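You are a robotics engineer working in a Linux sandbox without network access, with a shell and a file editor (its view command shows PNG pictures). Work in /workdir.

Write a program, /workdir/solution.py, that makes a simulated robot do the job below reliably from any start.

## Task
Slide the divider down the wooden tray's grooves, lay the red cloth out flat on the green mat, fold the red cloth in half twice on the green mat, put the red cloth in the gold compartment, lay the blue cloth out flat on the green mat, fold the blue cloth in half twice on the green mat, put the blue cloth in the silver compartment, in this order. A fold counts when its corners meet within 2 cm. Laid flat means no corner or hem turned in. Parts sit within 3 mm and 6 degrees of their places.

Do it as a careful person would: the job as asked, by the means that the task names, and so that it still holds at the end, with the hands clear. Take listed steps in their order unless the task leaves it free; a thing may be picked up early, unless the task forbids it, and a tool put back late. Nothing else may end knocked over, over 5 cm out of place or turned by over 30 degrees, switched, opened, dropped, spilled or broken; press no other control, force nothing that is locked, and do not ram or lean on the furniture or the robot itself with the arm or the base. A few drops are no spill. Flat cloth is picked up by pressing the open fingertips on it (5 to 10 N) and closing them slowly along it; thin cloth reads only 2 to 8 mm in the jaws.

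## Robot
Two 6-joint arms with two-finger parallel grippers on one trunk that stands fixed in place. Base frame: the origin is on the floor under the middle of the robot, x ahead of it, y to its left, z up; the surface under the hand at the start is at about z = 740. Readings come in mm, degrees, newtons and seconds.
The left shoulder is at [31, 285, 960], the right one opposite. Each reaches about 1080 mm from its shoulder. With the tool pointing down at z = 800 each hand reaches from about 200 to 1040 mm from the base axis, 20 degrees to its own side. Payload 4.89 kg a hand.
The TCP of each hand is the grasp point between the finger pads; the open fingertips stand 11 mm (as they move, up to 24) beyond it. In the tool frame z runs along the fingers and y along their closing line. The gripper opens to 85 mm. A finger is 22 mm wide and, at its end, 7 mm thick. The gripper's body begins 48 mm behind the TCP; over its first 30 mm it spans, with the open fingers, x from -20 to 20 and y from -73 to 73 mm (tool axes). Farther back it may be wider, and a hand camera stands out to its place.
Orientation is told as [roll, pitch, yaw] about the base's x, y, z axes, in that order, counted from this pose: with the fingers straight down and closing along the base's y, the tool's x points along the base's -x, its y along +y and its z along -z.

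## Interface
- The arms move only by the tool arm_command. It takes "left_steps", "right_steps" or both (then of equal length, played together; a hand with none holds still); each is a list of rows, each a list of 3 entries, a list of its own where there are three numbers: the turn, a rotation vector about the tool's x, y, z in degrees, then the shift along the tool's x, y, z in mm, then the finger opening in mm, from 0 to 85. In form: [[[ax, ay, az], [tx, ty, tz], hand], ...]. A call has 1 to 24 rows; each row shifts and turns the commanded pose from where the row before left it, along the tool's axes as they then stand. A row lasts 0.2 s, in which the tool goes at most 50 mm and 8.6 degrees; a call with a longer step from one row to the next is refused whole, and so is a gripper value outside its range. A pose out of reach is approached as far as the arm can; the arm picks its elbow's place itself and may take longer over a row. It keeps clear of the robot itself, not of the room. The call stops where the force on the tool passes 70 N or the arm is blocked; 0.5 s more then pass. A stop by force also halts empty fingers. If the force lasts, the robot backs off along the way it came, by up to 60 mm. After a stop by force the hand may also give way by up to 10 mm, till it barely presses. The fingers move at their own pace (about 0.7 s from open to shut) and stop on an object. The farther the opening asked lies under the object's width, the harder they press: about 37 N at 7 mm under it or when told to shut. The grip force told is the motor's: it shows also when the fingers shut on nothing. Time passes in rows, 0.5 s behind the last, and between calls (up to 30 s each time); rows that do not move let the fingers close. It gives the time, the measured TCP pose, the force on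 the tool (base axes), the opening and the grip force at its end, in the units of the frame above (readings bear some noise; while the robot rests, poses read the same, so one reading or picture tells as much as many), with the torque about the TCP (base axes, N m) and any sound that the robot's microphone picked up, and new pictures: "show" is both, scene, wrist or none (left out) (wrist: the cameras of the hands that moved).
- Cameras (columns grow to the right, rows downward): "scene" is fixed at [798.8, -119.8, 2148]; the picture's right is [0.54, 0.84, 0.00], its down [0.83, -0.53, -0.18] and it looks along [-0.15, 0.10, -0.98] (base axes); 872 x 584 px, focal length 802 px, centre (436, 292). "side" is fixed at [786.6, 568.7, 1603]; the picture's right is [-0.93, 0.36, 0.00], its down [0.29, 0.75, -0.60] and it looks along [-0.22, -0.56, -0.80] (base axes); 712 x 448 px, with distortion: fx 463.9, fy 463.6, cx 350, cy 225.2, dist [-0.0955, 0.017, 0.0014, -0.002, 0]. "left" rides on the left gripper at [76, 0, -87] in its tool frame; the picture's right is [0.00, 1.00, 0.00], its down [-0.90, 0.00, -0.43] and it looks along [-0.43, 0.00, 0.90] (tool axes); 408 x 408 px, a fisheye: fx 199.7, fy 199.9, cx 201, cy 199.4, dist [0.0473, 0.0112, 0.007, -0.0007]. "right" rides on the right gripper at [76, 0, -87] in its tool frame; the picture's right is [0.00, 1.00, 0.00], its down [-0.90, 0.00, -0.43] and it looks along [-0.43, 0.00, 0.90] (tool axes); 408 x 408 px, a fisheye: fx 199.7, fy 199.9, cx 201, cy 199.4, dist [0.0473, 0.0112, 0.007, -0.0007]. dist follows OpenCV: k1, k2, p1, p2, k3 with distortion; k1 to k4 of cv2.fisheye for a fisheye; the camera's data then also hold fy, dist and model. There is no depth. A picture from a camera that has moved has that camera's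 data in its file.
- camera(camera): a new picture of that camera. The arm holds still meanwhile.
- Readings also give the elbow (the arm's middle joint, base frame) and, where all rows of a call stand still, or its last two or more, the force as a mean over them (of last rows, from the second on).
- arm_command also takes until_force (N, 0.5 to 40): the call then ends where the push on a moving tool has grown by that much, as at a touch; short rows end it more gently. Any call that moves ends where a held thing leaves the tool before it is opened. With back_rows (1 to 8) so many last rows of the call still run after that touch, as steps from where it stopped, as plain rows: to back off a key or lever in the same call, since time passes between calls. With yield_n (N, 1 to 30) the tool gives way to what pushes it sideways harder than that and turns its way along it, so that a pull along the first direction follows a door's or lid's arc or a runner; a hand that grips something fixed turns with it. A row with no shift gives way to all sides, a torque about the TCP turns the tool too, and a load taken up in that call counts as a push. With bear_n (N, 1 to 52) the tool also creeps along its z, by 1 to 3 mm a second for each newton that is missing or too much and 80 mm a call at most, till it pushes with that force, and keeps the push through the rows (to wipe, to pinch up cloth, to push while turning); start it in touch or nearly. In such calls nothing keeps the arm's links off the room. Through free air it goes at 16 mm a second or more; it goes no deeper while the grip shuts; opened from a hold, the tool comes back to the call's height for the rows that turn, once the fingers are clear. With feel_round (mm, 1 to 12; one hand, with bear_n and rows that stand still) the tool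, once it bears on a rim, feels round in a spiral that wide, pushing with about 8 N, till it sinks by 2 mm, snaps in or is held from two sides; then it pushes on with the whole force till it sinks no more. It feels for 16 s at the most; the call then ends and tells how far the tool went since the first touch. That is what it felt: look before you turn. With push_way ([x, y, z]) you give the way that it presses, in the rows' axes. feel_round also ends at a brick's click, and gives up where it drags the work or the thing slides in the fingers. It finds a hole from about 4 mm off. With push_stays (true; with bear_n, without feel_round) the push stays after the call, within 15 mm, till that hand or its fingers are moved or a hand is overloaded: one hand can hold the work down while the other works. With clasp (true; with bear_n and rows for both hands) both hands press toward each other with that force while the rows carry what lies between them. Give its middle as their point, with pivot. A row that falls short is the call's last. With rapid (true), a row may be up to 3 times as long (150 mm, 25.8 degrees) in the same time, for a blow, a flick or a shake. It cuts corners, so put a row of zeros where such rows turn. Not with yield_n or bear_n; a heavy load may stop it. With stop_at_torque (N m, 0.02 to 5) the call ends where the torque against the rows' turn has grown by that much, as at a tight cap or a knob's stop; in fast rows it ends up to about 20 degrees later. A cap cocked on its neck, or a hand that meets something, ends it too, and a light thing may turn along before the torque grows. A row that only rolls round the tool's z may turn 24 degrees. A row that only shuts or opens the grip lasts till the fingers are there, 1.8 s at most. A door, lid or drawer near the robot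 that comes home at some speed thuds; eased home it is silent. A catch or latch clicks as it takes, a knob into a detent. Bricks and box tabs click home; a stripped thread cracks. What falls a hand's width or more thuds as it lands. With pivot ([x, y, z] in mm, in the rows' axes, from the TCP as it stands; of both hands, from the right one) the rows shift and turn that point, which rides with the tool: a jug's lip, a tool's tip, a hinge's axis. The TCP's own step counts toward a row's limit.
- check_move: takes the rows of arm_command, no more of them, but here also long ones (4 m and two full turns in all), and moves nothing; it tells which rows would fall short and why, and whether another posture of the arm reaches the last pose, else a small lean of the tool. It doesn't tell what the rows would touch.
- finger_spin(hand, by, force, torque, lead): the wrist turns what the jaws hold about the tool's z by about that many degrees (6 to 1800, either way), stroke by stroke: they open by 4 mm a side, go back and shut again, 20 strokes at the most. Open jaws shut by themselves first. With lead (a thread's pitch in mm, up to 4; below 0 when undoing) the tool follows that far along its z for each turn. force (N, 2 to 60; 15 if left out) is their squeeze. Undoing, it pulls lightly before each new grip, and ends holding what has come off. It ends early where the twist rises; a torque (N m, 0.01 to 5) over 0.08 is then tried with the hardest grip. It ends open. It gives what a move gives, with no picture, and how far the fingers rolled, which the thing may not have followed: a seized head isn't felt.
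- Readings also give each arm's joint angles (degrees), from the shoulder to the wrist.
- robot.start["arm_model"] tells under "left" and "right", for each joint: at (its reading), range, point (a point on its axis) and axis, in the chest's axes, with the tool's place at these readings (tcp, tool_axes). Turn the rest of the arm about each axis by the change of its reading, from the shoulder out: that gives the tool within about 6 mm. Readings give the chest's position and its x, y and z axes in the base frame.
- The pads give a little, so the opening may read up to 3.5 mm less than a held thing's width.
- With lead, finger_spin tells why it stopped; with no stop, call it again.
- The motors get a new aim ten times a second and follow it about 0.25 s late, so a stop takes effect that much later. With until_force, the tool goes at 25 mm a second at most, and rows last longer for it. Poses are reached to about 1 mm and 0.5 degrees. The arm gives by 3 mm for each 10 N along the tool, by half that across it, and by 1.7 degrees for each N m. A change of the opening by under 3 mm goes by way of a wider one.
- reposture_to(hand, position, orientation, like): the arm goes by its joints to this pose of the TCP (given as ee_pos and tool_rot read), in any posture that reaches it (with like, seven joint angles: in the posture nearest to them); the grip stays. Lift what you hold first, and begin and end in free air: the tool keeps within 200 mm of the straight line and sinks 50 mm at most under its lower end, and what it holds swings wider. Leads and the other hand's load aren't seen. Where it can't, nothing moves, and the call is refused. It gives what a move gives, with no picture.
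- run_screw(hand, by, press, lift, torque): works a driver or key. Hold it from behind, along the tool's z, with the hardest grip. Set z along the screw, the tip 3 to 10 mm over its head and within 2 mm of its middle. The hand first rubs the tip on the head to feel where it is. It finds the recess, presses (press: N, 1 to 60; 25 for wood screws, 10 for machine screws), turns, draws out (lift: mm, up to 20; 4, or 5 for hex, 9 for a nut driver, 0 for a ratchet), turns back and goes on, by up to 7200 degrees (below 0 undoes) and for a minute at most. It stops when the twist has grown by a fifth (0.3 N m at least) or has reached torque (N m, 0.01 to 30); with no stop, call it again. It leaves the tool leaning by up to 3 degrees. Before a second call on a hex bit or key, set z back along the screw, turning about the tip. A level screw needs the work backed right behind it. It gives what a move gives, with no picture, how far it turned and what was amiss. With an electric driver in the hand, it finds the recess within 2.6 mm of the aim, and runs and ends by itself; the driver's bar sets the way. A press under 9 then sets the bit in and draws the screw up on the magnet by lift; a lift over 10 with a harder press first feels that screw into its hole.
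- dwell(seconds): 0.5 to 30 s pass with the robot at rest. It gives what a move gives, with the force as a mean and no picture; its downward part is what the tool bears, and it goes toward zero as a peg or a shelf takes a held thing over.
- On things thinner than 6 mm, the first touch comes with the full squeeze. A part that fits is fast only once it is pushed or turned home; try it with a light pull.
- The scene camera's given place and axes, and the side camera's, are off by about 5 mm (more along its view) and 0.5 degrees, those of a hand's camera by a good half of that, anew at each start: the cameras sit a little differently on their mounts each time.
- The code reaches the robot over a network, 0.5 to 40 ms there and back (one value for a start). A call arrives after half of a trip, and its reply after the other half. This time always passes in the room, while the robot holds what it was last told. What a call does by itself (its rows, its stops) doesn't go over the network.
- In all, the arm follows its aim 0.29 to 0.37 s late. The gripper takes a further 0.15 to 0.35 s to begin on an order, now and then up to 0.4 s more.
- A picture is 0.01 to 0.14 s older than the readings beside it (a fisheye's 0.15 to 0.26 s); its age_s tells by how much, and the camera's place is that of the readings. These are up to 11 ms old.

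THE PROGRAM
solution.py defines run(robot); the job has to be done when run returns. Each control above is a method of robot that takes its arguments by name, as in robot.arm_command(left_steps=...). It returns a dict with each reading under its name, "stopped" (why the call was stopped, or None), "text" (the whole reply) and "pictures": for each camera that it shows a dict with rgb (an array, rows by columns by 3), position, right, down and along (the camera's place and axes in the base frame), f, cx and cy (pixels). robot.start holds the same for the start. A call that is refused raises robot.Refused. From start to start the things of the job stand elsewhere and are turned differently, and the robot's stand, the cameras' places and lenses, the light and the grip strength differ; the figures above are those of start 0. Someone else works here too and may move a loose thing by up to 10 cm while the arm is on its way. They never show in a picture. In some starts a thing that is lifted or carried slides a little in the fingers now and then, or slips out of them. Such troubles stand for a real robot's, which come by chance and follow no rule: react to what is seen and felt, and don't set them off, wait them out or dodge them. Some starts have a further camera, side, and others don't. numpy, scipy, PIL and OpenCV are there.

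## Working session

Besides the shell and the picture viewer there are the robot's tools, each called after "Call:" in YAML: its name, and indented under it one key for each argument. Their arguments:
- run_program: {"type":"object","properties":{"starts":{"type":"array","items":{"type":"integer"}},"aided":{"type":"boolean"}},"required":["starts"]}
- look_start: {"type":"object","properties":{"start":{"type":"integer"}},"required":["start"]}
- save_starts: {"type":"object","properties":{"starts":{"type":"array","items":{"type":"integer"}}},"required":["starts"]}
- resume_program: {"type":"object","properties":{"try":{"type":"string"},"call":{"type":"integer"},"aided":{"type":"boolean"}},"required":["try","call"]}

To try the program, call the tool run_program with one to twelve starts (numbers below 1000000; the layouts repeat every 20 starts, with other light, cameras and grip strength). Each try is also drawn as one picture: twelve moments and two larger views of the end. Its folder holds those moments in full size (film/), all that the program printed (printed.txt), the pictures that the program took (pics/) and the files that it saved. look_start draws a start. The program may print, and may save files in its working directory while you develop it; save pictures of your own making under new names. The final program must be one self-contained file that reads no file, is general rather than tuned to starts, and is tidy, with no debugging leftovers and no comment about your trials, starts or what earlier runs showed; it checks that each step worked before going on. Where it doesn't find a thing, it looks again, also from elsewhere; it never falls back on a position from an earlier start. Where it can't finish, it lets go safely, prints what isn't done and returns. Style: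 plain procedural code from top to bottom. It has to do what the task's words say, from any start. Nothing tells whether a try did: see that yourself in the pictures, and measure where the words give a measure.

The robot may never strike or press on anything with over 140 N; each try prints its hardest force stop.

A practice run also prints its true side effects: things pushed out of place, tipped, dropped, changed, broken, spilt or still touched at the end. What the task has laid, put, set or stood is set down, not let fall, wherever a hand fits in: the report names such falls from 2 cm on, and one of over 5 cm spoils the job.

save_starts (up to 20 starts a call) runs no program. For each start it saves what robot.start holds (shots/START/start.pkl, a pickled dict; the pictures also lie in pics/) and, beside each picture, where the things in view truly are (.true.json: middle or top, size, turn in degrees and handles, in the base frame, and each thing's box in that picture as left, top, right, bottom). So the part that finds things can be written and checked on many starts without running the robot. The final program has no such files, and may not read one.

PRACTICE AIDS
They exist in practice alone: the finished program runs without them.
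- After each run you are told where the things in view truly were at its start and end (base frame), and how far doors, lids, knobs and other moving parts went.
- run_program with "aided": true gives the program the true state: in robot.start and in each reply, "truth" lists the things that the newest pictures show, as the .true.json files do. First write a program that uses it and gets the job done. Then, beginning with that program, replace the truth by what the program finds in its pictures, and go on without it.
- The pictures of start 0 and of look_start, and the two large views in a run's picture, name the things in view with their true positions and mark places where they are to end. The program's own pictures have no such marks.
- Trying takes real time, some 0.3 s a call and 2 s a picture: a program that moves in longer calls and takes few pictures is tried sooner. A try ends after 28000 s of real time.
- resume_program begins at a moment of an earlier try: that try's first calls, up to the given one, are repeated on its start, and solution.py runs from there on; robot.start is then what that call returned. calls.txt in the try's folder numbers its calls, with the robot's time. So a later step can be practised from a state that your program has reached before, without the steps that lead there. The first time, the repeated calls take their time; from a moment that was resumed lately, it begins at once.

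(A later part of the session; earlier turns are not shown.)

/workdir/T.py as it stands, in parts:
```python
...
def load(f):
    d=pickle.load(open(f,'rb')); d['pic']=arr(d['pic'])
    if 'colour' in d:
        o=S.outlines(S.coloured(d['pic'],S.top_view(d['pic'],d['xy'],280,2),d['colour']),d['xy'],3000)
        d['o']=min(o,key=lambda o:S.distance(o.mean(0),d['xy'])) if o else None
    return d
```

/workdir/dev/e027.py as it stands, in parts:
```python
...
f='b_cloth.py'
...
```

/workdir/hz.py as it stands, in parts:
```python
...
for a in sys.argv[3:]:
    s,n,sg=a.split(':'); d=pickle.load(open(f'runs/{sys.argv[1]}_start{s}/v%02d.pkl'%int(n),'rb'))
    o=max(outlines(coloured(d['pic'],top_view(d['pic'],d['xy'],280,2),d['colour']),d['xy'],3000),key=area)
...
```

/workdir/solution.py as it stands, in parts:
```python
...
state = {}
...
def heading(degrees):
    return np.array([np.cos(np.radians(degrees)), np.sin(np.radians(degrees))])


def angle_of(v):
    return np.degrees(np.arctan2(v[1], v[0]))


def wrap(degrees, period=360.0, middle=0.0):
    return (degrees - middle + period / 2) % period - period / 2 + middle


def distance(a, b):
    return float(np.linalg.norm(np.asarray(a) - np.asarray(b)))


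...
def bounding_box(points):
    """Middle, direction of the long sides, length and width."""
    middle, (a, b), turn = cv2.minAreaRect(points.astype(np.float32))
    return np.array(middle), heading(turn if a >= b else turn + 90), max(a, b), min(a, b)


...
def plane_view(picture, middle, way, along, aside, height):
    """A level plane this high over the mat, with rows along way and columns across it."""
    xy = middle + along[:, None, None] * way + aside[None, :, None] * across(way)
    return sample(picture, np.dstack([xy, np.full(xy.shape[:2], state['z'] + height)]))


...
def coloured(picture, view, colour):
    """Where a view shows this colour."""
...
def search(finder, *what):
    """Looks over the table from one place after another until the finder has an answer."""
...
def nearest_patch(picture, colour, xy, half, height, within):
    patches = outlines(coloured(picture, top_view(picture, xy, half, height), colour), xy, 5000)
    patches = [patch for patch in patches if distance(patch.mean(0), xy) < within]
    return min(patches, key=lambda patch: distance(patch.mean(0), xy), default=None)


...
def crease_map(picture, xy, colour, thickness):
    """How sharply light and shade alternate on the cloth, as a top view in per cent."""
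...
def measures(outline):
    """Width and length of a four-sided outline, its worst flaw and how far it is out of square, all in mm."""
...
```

```bash
cd /workdir; cat f2.py; cat pv.py; cat sw.py
```

```text
import sys,glob,pickle,cv2,numpy as np,re,os
exec(open('solution.py').read().split('def get_ready')[0])
# f2.py size glob : pinched, slid, lifted, hung, after, stowed for each second fold
size=int(sys.argv[1]); rows=[]; state['z']=741
def raw(f,half=80,cy=185):
    im=pickle.load(open(f,'rb'))['pic']['rgb'][cy-half:cy+half,201-half:201+half,::-1]
    return cv2.resize((255*(im/255.)**0.65).astype(np.uint8),(size,size),interpolation=cv2.INTER_CUBIC)
def top(a,h):
    v=pickle.load(open(a,'rb')); s=np.linspace(-90,90,size)
    im=np.clip(plane_view(v['pic'],v['xy'],heading(0),s,s,h),0,255); return (255*(im/255.)**0.65)[:,:,::-1].astype(np.uint8).copy()
blank=np.zeros((size,size,3),np.uint8)
for g in sys.argv[2:]:
 for d in sorted(glob.glob('runs/'+g),key=lambda d:int(d.split('start')[1])):
    S=sorted(glob.glob(d+'/s*.pkl')); P=[i for i,f in enumerate(S) if 'pinched' in f]
    V=sorted(glob.glob(d+'/v*.pkl')); T=[pickle.load(open(f,'rb'))['tag'] for f in V]; A=[i for i,t in enumerate(T) if t=='again' and T[i-1]=='after']
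    K=re.findall(r'VARIANT kind (.*)',open(d+'/log.txt').read())
    for j,(p,a) in enumerate(zip(P,A)):
        grp=S[p:p+4]; ims=[next((raw(f) for f in grp if t in f),blank) for t in('pinched','slid','lifted','hung')]
        r=np.hstack(ims+[top(V[a],6),top(V[a+1],12) if a+1<len(V) and T[a+1]=='stowed' else blank]); cv2.putText(r,d[6:8]+'.'+d.split('start')[1]+' '+(K[j] if j<len(K) else ''),(2,14),0,0.5,(0,255,255),1); rows.append(r)
cv2.imwrite('pics/a.png',np.vstack(rows))
import sys,pickle,cv2,numpy as np,glob,re
exec(open('solution.py').read().split('def get_ready')[0])
# pv.py size cols half tagregex globs : sharp top views of tagged looks
size,cols,half=int(sys.argv[1]),int(sys.argv[2]),float(sys.argv[3]); ims=[]
state['z']=741.0
def log(*a): pass
for g in sys.argv[5:]:
  for r in sorted(glob.glob('runs/'+g),key=lambda d:int(d.split('start')[1].split('_')[0])):
    for n,tag in re.findall(r'LOOK (\d+) (\w+)',open(r+'/log.txt').read()):
        if not re.fullmatch(sys.argv[4],tag): continue
        d=pickle.load(open(f'{r}/v{int(n):02d}.pkl','rb')); pic=d['pic']; h=12 if tag=='stowed' else 6
        o=nearest_patch(pic,d['colour'],d['xy'],280,h,160)
        m=bounding_box(o)[0] if o is not None else d['xy']
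        s=np.linspace(-half,half,size); im=plane_view(pic,m,heading(0),s,s,h)
        k=size//4; im=np.clip(im*215/np.percentile(im[k:-k,k:-k].max(2),97),0,255)[:,:,::-1].astype(np.uint8).copy()
        t=d['truth']
        cv2.putText(im,'%s.%s:%s %s t%s'%(r[6:8],r.split('start')[1],n,tag,'%.0f'%(t['top_z']-741) if t else ''),(2,14),0,0.5,(0,255,255),1); ims.append(im)
while len(ims)%cols: ims.append(np.zeros((size,size,3),np.uint8))
cv2.imwrite('pics/a.png',np.vstack([np.hstack(ims[i:i+cols]) for i in range(0,len(ims),cols)]))
import sys,glob,pickle,cv2,numpy as np,re,os
exec(open('solution.py').read().split('def get_ready')[0])
# sw.py size globs : packet before stowing, further saved pictures, packet in the tray
size=int(sys.argv[1]); cells=[]; state['z']=741
def log(*a): pass
def raw(f,half=90,cy=185):
    im=pickle.load(open(f,'rb'))['pic']['rgb'][cy-half:cy+half,201-half:201+half,::-1]
    return cv2.resize((255*(im/255.)**0.65).astype(np.uint8),(size,size),interpolation=cv2.INTER_CUBIC)
def top(a,h):
    v=pickle.load(open(a,'rb')); s=np.linspace(-92,92,size)
    im=np.clip(plane_view(v['pic'],v['xy'],heading(0),s,s,h),0,255); return (255*(im/255.)**0.8)[:,:,::-1].astype(np.uint8).copy()
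for g in sys.argv[2:]:
 for d in sorted(glob.glob('runs/'+g),key=lambda d:int(d.split('start')[1])):
    S=sorted(glob.glob(d+'/s*.pkl'),key=lambda f:int(re.search(r'/s(\d+)',f)[1])); R=[f for f in S if 'raised' in f]; D=[f for f in S if 'lowered' in f]
    V=sorted(glob.glob(d+'/v*.pkl'),key=lambda f:int(re.search(r'/v(\d+)',f)[1])); T=[pickle.load(open(f,'rb'))['tag'] for f in V]; A=[i for i,t in enumerate(T) if t=='stowed' and T[i-1]=='again']
    for j,a in enumerate(A):
        r=np.hstack([top(V[a-1],8)]+[raw(X[j]) for X in (R,D) if X and j<len(X)]+[top(V[a],12)]); cv2.putText(r,'%s.%s:%d'%(d[6:8],d.split('start')[1],a+1),(2,14),0,0.5,(0,255,255),1); cells.append(r)
w=max(c.shape[1] for c in cells); cells=[np.pad(c,((0,0),(0,w-c.shape[1]),(0,0))) for c in cells]
n=max(1,1900//w)
while len(cells)%n: cells.append(np.zeros_like(cells[0]))
cv2.imwrite('pics/a.png',np.vstack([np.hstack(cells[i:i+n]) for i in range(0,len(cells),n)]))
```

```bash
cd /workdir; cat > f3.py <<'EOF'
import sys,glob,pickle,cv2,numpy as np,re,os
exec(open('solution.py').read().split('def get_ready')[0])
# f3.py size kindregex glob : lifted, hung, landed, again for each second fold
size=int(sys.argv[1]); rows=[]; state['z']=741
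def log(*a): pass
def raw(f,half=80,cy=185):
    im=pickle.load(open(f,'rb'))['pic']['rgb'][cy-half:cy+half,201-half:201+half,::-1]
    return cv2.resize((255*(im/255.)**0.65).astype(np.uint8),(size,size),interpolation=cv2.INTER_CUBIC)
def top(a,h):
    v=pickle.load(open(a,'rb')); s=np.linspace(-90,90,size)
    im=np.clip(plane_view(v['pic'],np.array([620.,12]),heading(0),s,s,h),0,255); return (255*(im/255.)**0.65)[:,:,::-1].astype(np.uint8).copy()
num=lambda f:int(re.search(r'/[sv](\d+)',f.split('start')[1])[1])
for g in sys.argv[3:]:
 for d in sorted(glob.glob('runs/'+g),key=lambda d:int(d.split('start')[1])):
    S=sorted(glob.glob(d+'/s*.pkl'),key=num); P=[i for i,f in enumerate(S) if 'lifted' in f]
    txt=open(d+'/log.txt').read()
    K=[m for m in re.finditer(r'VARIANT kind (\[.*?\])((?:(?!VARIANT kind).)*?)LOOK (\d+) after((?:(?!LOOK).)*?)LOOK (\d+) (\w+)',txt,re.S) if 'release' in m[2]]
    for p,m in zip(P,K):
        lab=m[1].replace(' ','')+re.search(r'PINCH (\[.*?\])',m[2])[1].replace(' ','')+' '+re.search(r'release (\[.*?\])',m[2])[1].replace(' ','')
        if not re.search(sys.argv[2],lab): continue
        r=np.hstack([raw(S[p]),raw(S[p+1]),top(S[p+2],6),top(d+'/v%02d.pkl'%int(m[5] if m[6]=='again' else m[3]),6)]); cv2.putText(r,d[6:8]+'.'+d.split('start')[1]+' '+lab,(2,14),0,0.5,(0,255,255),1); rows.append(r)
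n=max(1,1900//rows[0].shape[1])
while len(rows)%n: rows.append(rows[0]*0)
cv2.imwrite('pics/a.png',np.vstack([np.hstack(rows[i:i+n]) for i in range(0,len(rows),n)]))
EOF
python3 f3.py 225 '^\[(79|72,42,7)' '027_*'
```

```text
(no output)
```

View /workdir/pics/a.png

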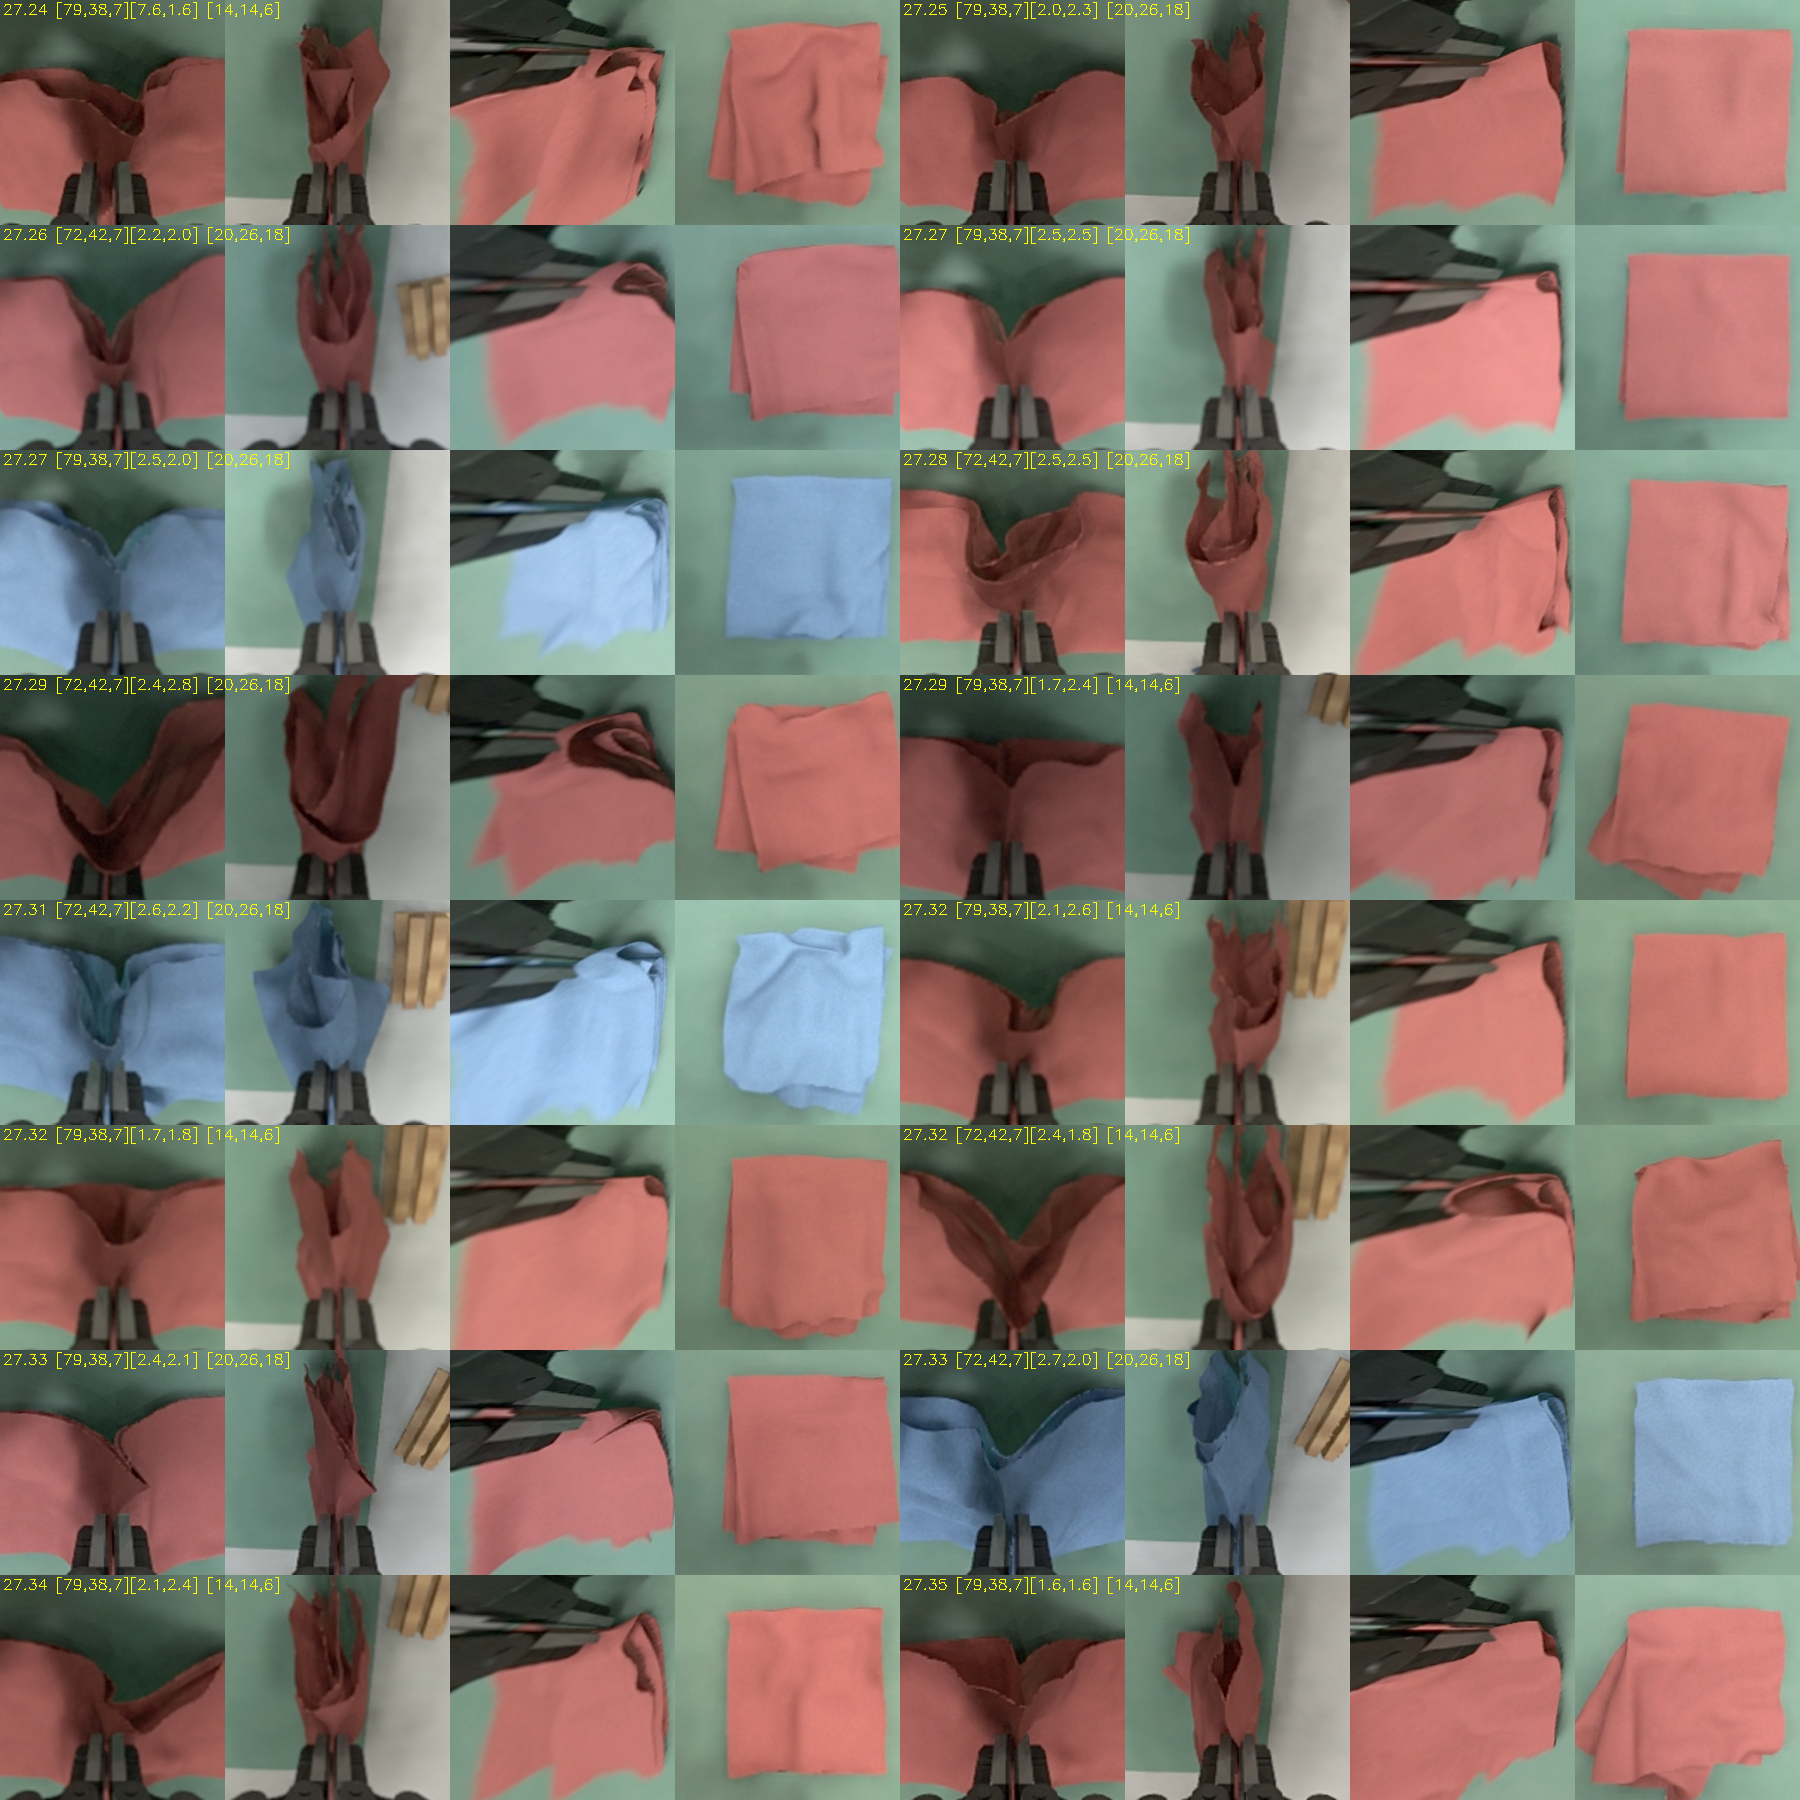

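```bash
cd /workdir; python3 sw.py 300 '027_*'; grep -h -A3 -E "LOOK [0-9]+ (again|stowed)" runs/027_*/log.txt | grep -E "LOOK.*(again|stowed)|MEASURES" | sed -e 's/area.*top/top/' | awk '{$1="";print}' | cut -c1-150 | uniq | paste - - | grep -B1 stowed | grep -v '^--' | cut -c1-200
```

```text
 LOOK 10 again top 762.0	 MEASURES 125.5 130.0 stray [1.2, 9.0, 5.3, 1.2] blunt [2.6, 8.1, 10.5, 5.6] askew 4.2 sides [121.8, 129.0, 138.1, 122.6]
 LOOK 11 stowed top 765.0	 MEASURES 125.8 129.4 stray [2.7, 11.3, 7.4, 1.8] blunt [3.3, 9.9, 13.5, 8.1] askew 8.0 sides [121.0, 128.2, 137.9, 123.9]
 LOOK 11 again top 759.0	 MEASURES 128.0 129.4 stray [0.5, 4.2, 1.8, 1.2] blunt [1.2, 1.4, 4.8, 1.6] askew 4.8 sides [125.8, 128.5, 133.1, 127.5]
 LOOK 12 stowed top 773.0	 MEASURES 121.5 131.2 stray [1.9, 6.1, 4.8, 2.1] blunt [2.4, 4.0, 7.3, 5.0] askew 1.3 sides [125.1, 125.3, 137.5, 117.9]
 LOOK 28 again top 758.0	 MEASURES 126.7 128.9 stray [1.5, 1.2, 0.9, 1.7] blunt [2.0, 2.9, 2.6, 1.6] askew 8.6 sides [130.0, 129.1, 127.8, 124.3]
 LOOK 29 stowed top 772.0	 MEASURES 125.0 125.9 stray [3.3, 8.5, 2.8, 2.3] blunt [5.9, 4.4, 9.3, 5.0] askew 4.2 sides [124.9, 126.6, 125.1, 125.2]
 LOOK 13 again top 762.0	 MEASURES 127.0 127.2 stray [1.0, 1.7, 5.4, 1.4] blunt [0.5, 0.5, 1.9, 6.2] askew 0.708 sides [120.9, 128.2, 133.1, 126.5]
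 LOOK 14 stowed top 765.0	 MEASURES 124.9 129.3 stray [1.5, 2.0, 1.3, 10.0] blunt [10.1, 0.7, 0.4, 4.0] askew 1.3 sides [135.8, 120.6, 123.1, 129.4]
 LOOK 42 again top 764.0	 MEASURES 127.9 131.2 stray [6.2, 1.3, 1.5, 3.1] blunt [7.8, 2.0, 1.8, 2.1] askew 2.8 sides [132.6, 125.1, 129.8, 130.8]
 LOOK 43 stowed top 770.0	 MEASURES 123.3 128.8 stray [5.4, 1.4, 1.1, 2.5] blunt [6.4, 3.7, 1.9, 1.6] askew 0.777 sides [134.3, 122.2, 123.2, 124.6]
 LOOK 12 again top 761.0	 MEASURES 129.1 129.2 stray [1.1, 4.7, 9.4, 1.7] blunt [3.4, 7.2, 10.7, 10.0] askew 10.1 sides [117.8, 130.6, 140.5, 128.8]
 LOOK 13 stowed top 766.0	 MEASURES 119.8 133.2 stray [1.6, 3.8, 10.2, 2.0] blunt [1.3, 5.3, 9.4, 10.4] askew 12.0 sides [116.0, 124.2, 150.4, 117.7]
 LOOK 17 again top 757.0	 MEASURES 123.3 127.0 stray [1.1, 2.4, 1.9, 2.8] blunt [4.3, 0.8, 1.2, 2.3] askew 0.316 sides [129.0, 118.3, 125.1, 128.2]
 LOOK 18 stowed top 778.0	 MEASURES 117.8 122.1 stray [2.0, 1.0, 11.6, 2.3] blunt [3.3, 2.3, 11.8, 8.4] askew 1.7 sides [119.1, 107.8, 125.9, 127.9]
 LOOK 44 again top 770.0	 MEASURES 127.0 130.3 stray [2.8, 2.2, 2.8, 9.3] blunt [2.9, 3.2, 0.3, 11.7] askew 4.8 sides [119.0, 119.1, 136.1, 142.1]
 LOOK 45 stowed top 775.0	 MEASURES 127.3 127.4 stray [2.9, 15.9, 4.5, 4.0] blunt [5.9, 12.4, 8.8, 2.9] askew 28.1 sides [132.9, 141.1, 123.2, 113.5]
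 LOOK 9 again top 761.0	 MEASURES 128.8 130.6 stray [1.5, 8.0, 10.2, 1.0] blunt [1.5, 1.7, 9.8, 11.2] askew 1.8 sides [121.7, 133.2, 139.7, 125.0]
 LOOK 10 stowed top 778.0	 MEASURES 122.0 128.9 stray [1.6, 4.2, 6.5, 0.9] blunt [1.3, 1.3, 5.4, 1.8] askew 1.3 sides [123.8, 121.5, 134.1, 122.8]
 LOOK 22 again top 767.0	 MEASURES 125.1 130.4 stray [1.7, 1.9, 2.1, 3.0] blunt [4.1, 0.8, 3.3, 2.3] askew 0.45 sides [131.6, 124.8, 129.2, 125.5]
 LOOK 23 stowed top 769.0	 MEASURES 121.9 130.2 stray [2.4, 1.2, 7.4, 0.9] blunt [1.5, 2.7, 8.4, 3.7] askew 0.109 sides [128.5, 124.8, 131.9, 119.1]
 LOOK 18 again top 764.0	 MEASURES 122.5 129.3 stray [1.3, 1.8, 1.3, 2.9] blunt [1.3, 0.5, 1.9, 0.5] askew 0.991 sides [130.0, 119.5, 128.6, 125.5]
 LOOK 19 stowed top 779.0	 MEASURES 124.5 128.9 stray [4.7, 3.8, 5.2, 10.4] blunt [6.8, 0.6, 5.2, 10.9] askew 8.9 sides [131.6, 121.2, 126.2, 127.9]
```

View /workdir/pics/a.png

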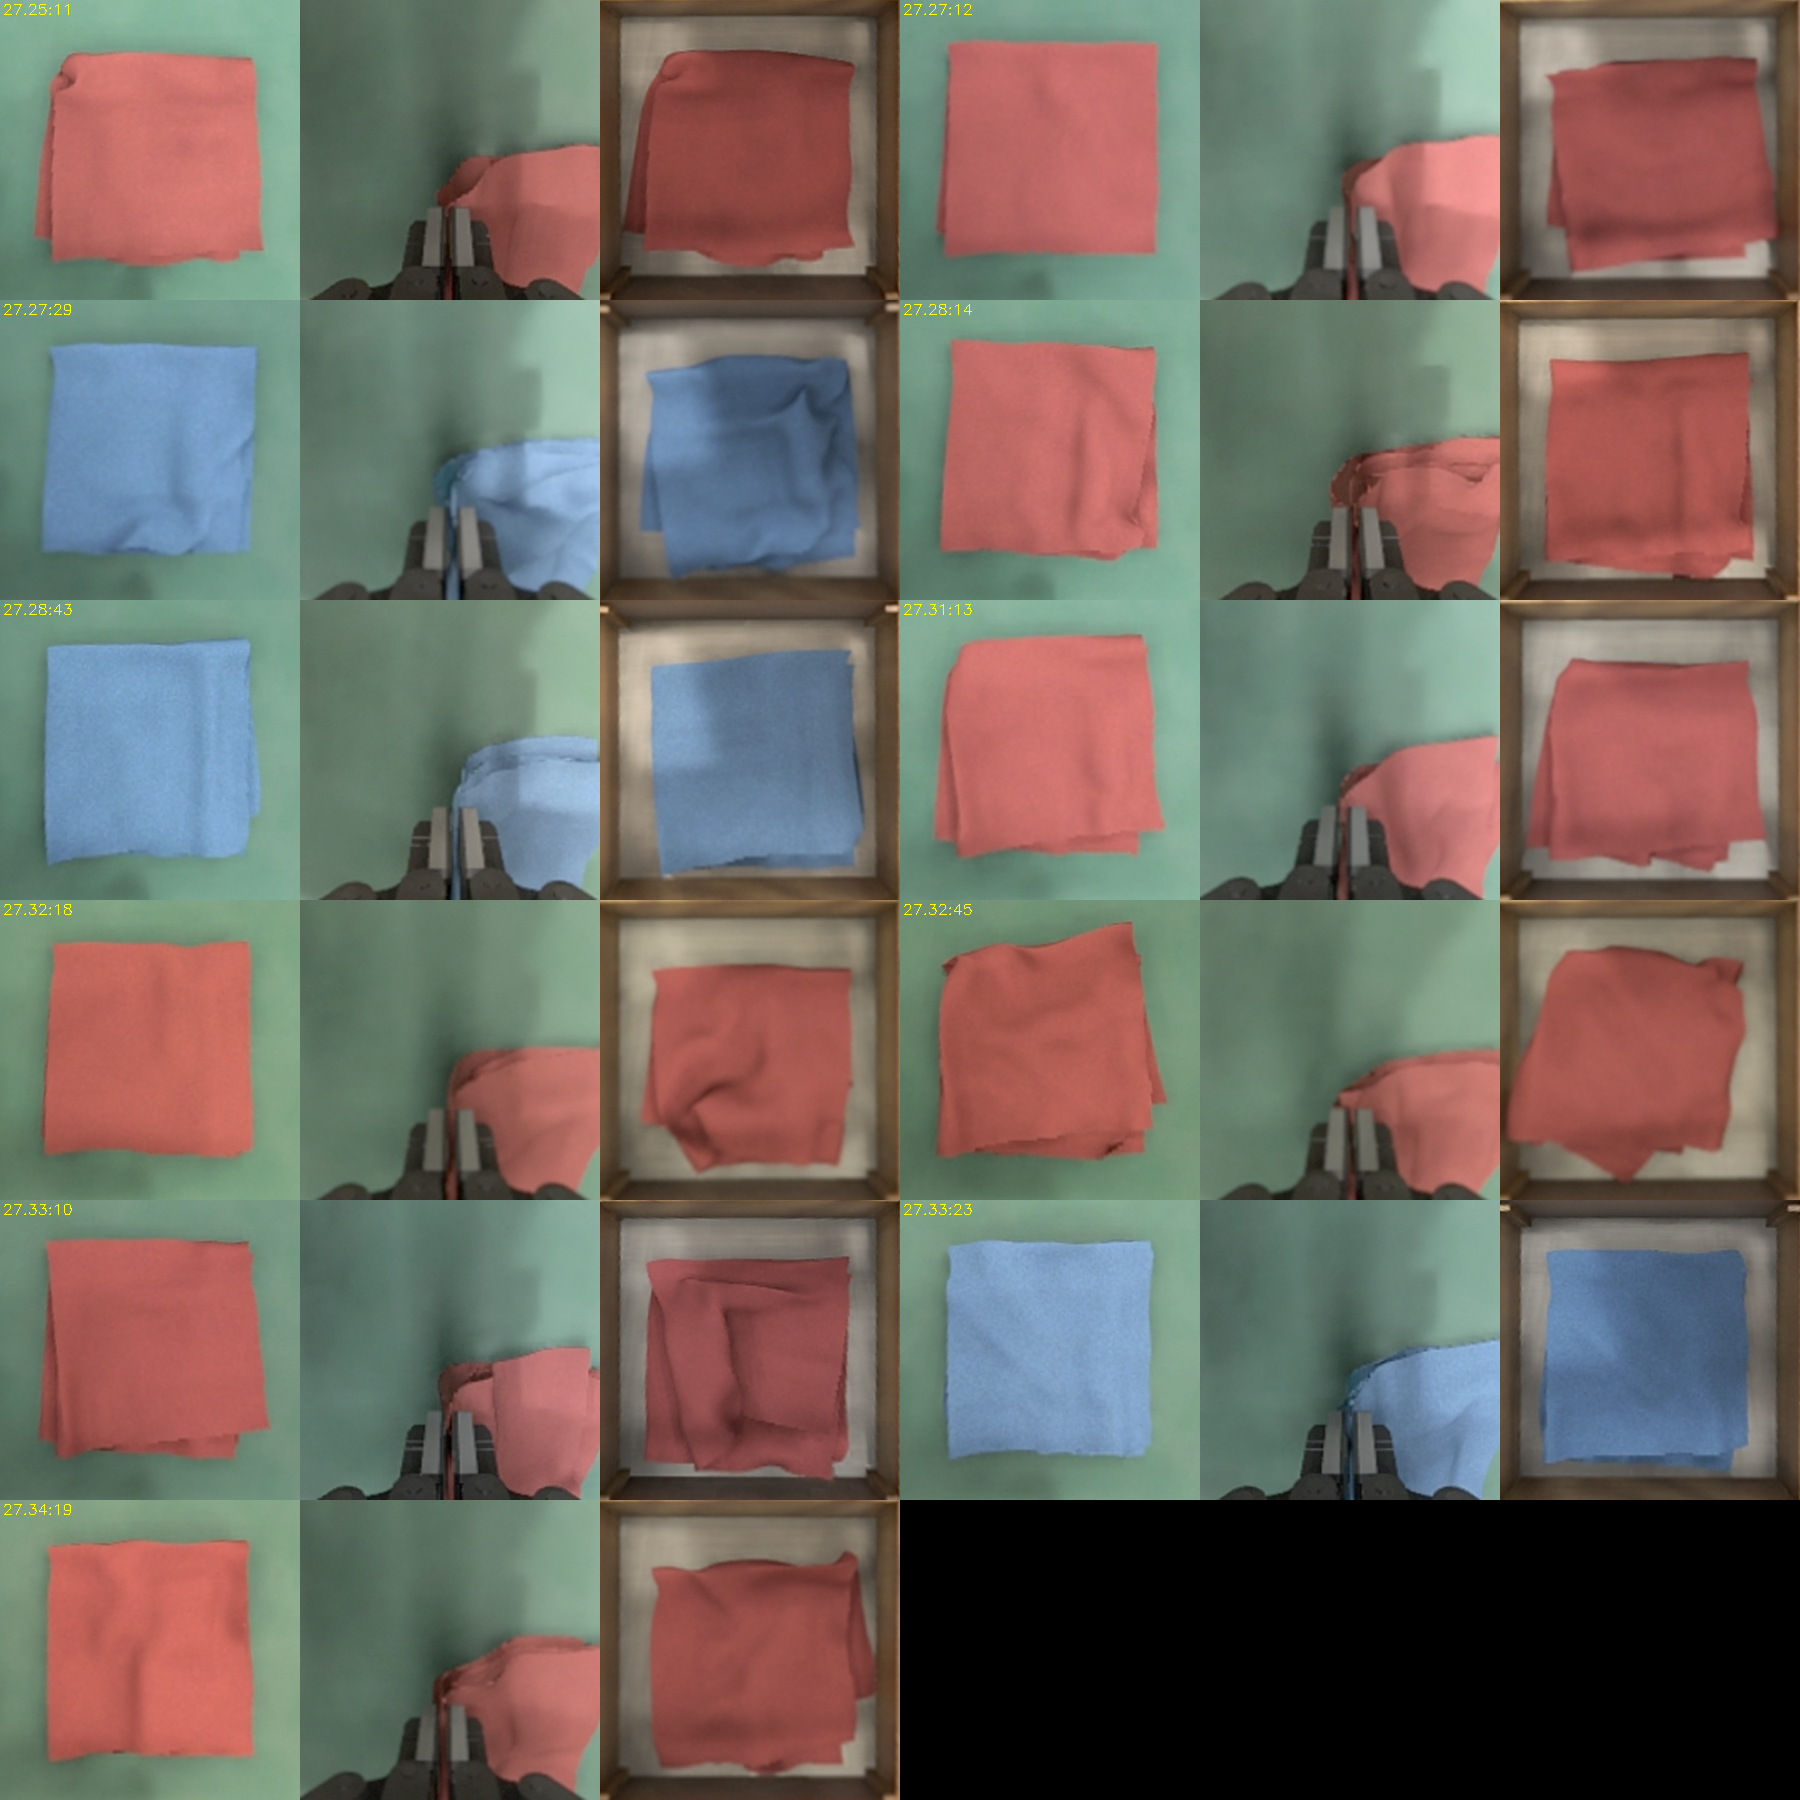

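```bash
cd /workdir; for r in 016 017 018 019 020 021 022 023 024 025; do for d in runs/${r}_*; do awk -v d=$d '/VARIANT opening3|STOW/{v=$0;on=1} on&&/PINCH/{print d, v, $0; on=0}' $d/log.txt 2>/dev/null; done; done | sed -e 's/runs\///' -e 's/VARIANT//' | awk '{$2="";print}' | cut -c1-90 | column -c 200 | head -50
cat > qm.py <<'EOF'
import sys,pickle,cv2,numpy as np,glob,re
exec(open('solution.py').read().split('def get_ready')[0])
# qm.py size cols tagregex globs : packets with spread and crease measures
size,cols=int(sys.argv[1]),int(sys.argv[2]); ims=[]; half=85
state['z']=741.0
def log(*a): pass
for g in sys.argv[4:]:
  for r in sorted(glob.glob('runs/'+g),key=lambda d:int(d.split('start')[1].split('_')[0])):
    for n,tag in re.findall(r'LOOK (\d+) (\w+)',open(r+'/log.txt').read()):
        if not re.fullmatch(sys.argv[3],tag): continue
        d=pickle.load(open(f'{r}/v{int(n):02d}.pkl','rb')); pic=d['pic']; h=12 if tag=='stowed' else 8
        o=nearest_patch(pic,d['colour'],d['xy'],280,h,160)
        if o is None: continue
        w,l,fl,ask=measures(o)
        if l>138 or fl>14: continue
        m,way=bounding_box(o)[:2]; th=wrap(angle_of(way),90)
        p=[o[np.argmax(o@heading(th+a))] for a in (15,75)]
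        cm=crease_map(pic,d['xy'],d['colour'],h); c=(m-d['xy']+280).astype(int); cr=cm[c[0]-45:c[0]+46,c[1]-45:c[1]+46]
        s=np.linspace(-half,half,size); im=plane_view(pic,m,heading(0),s,s,h)
        ms=coloured(pic,im,d['colour']); gg=im.sum(2); mean=gg[ms].mean()
        im=np.clip(im/np.maximum(gg,1)[...,None]*np.where(ms,360+2.2*(gg-mean)*360/mean,gg*330/np.median(gg)),0,255) if 0 else np.clip(im/np.maximum(gg,1)[...,None]*np.where(ms,360+2.2*(gg-mean)*360/mean,gg*330/np.median(gg))[...,None],0,255)
        im=im[:,:,::-1].astype(np.uint8).copy()
        for q in p: cv2.circle(im,tuple(int(v) for v in ((q-m)*size/2/half+size/2)[::-1]),4,(0,255,255),1)
        t=d['truth']
        cv2.putText(im,'%s.%s:%s t%s'%(r[6:8],r.split('start')[1],n,'%.0f'%(t['top_z']-741) if t else ''),(2,14),0,0.5,(0,255,255),1)
        cv2.putText(im,'d%.0f c%.1f/%.1f %.0fx%.0f f%.0f a%.0f'%(distance(*p),cr.max(),np.percentile(cr,10),w,l,fl,ask),(2,size-5),0,0.43,(255,255,255),1); ims.append((cr.max()-np.percentile(cr,10),im))
ims=[i for _,i in sorted(ims,key=lambda x:x[0])]
while len(ims)%cols: ims.append(np.zeros((size,size,3),np.uint8))
cv2.imwrite('pics/a.png',np.vstack([np.hstack(ims[i:i+cols]) for i in range(0,len(ims),cols)]))
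EOF
python3 qm.py 260 7 'stowed' '01[6-9]_*' '02[0-7]_*'
```

```text
bash: column: command not found
```

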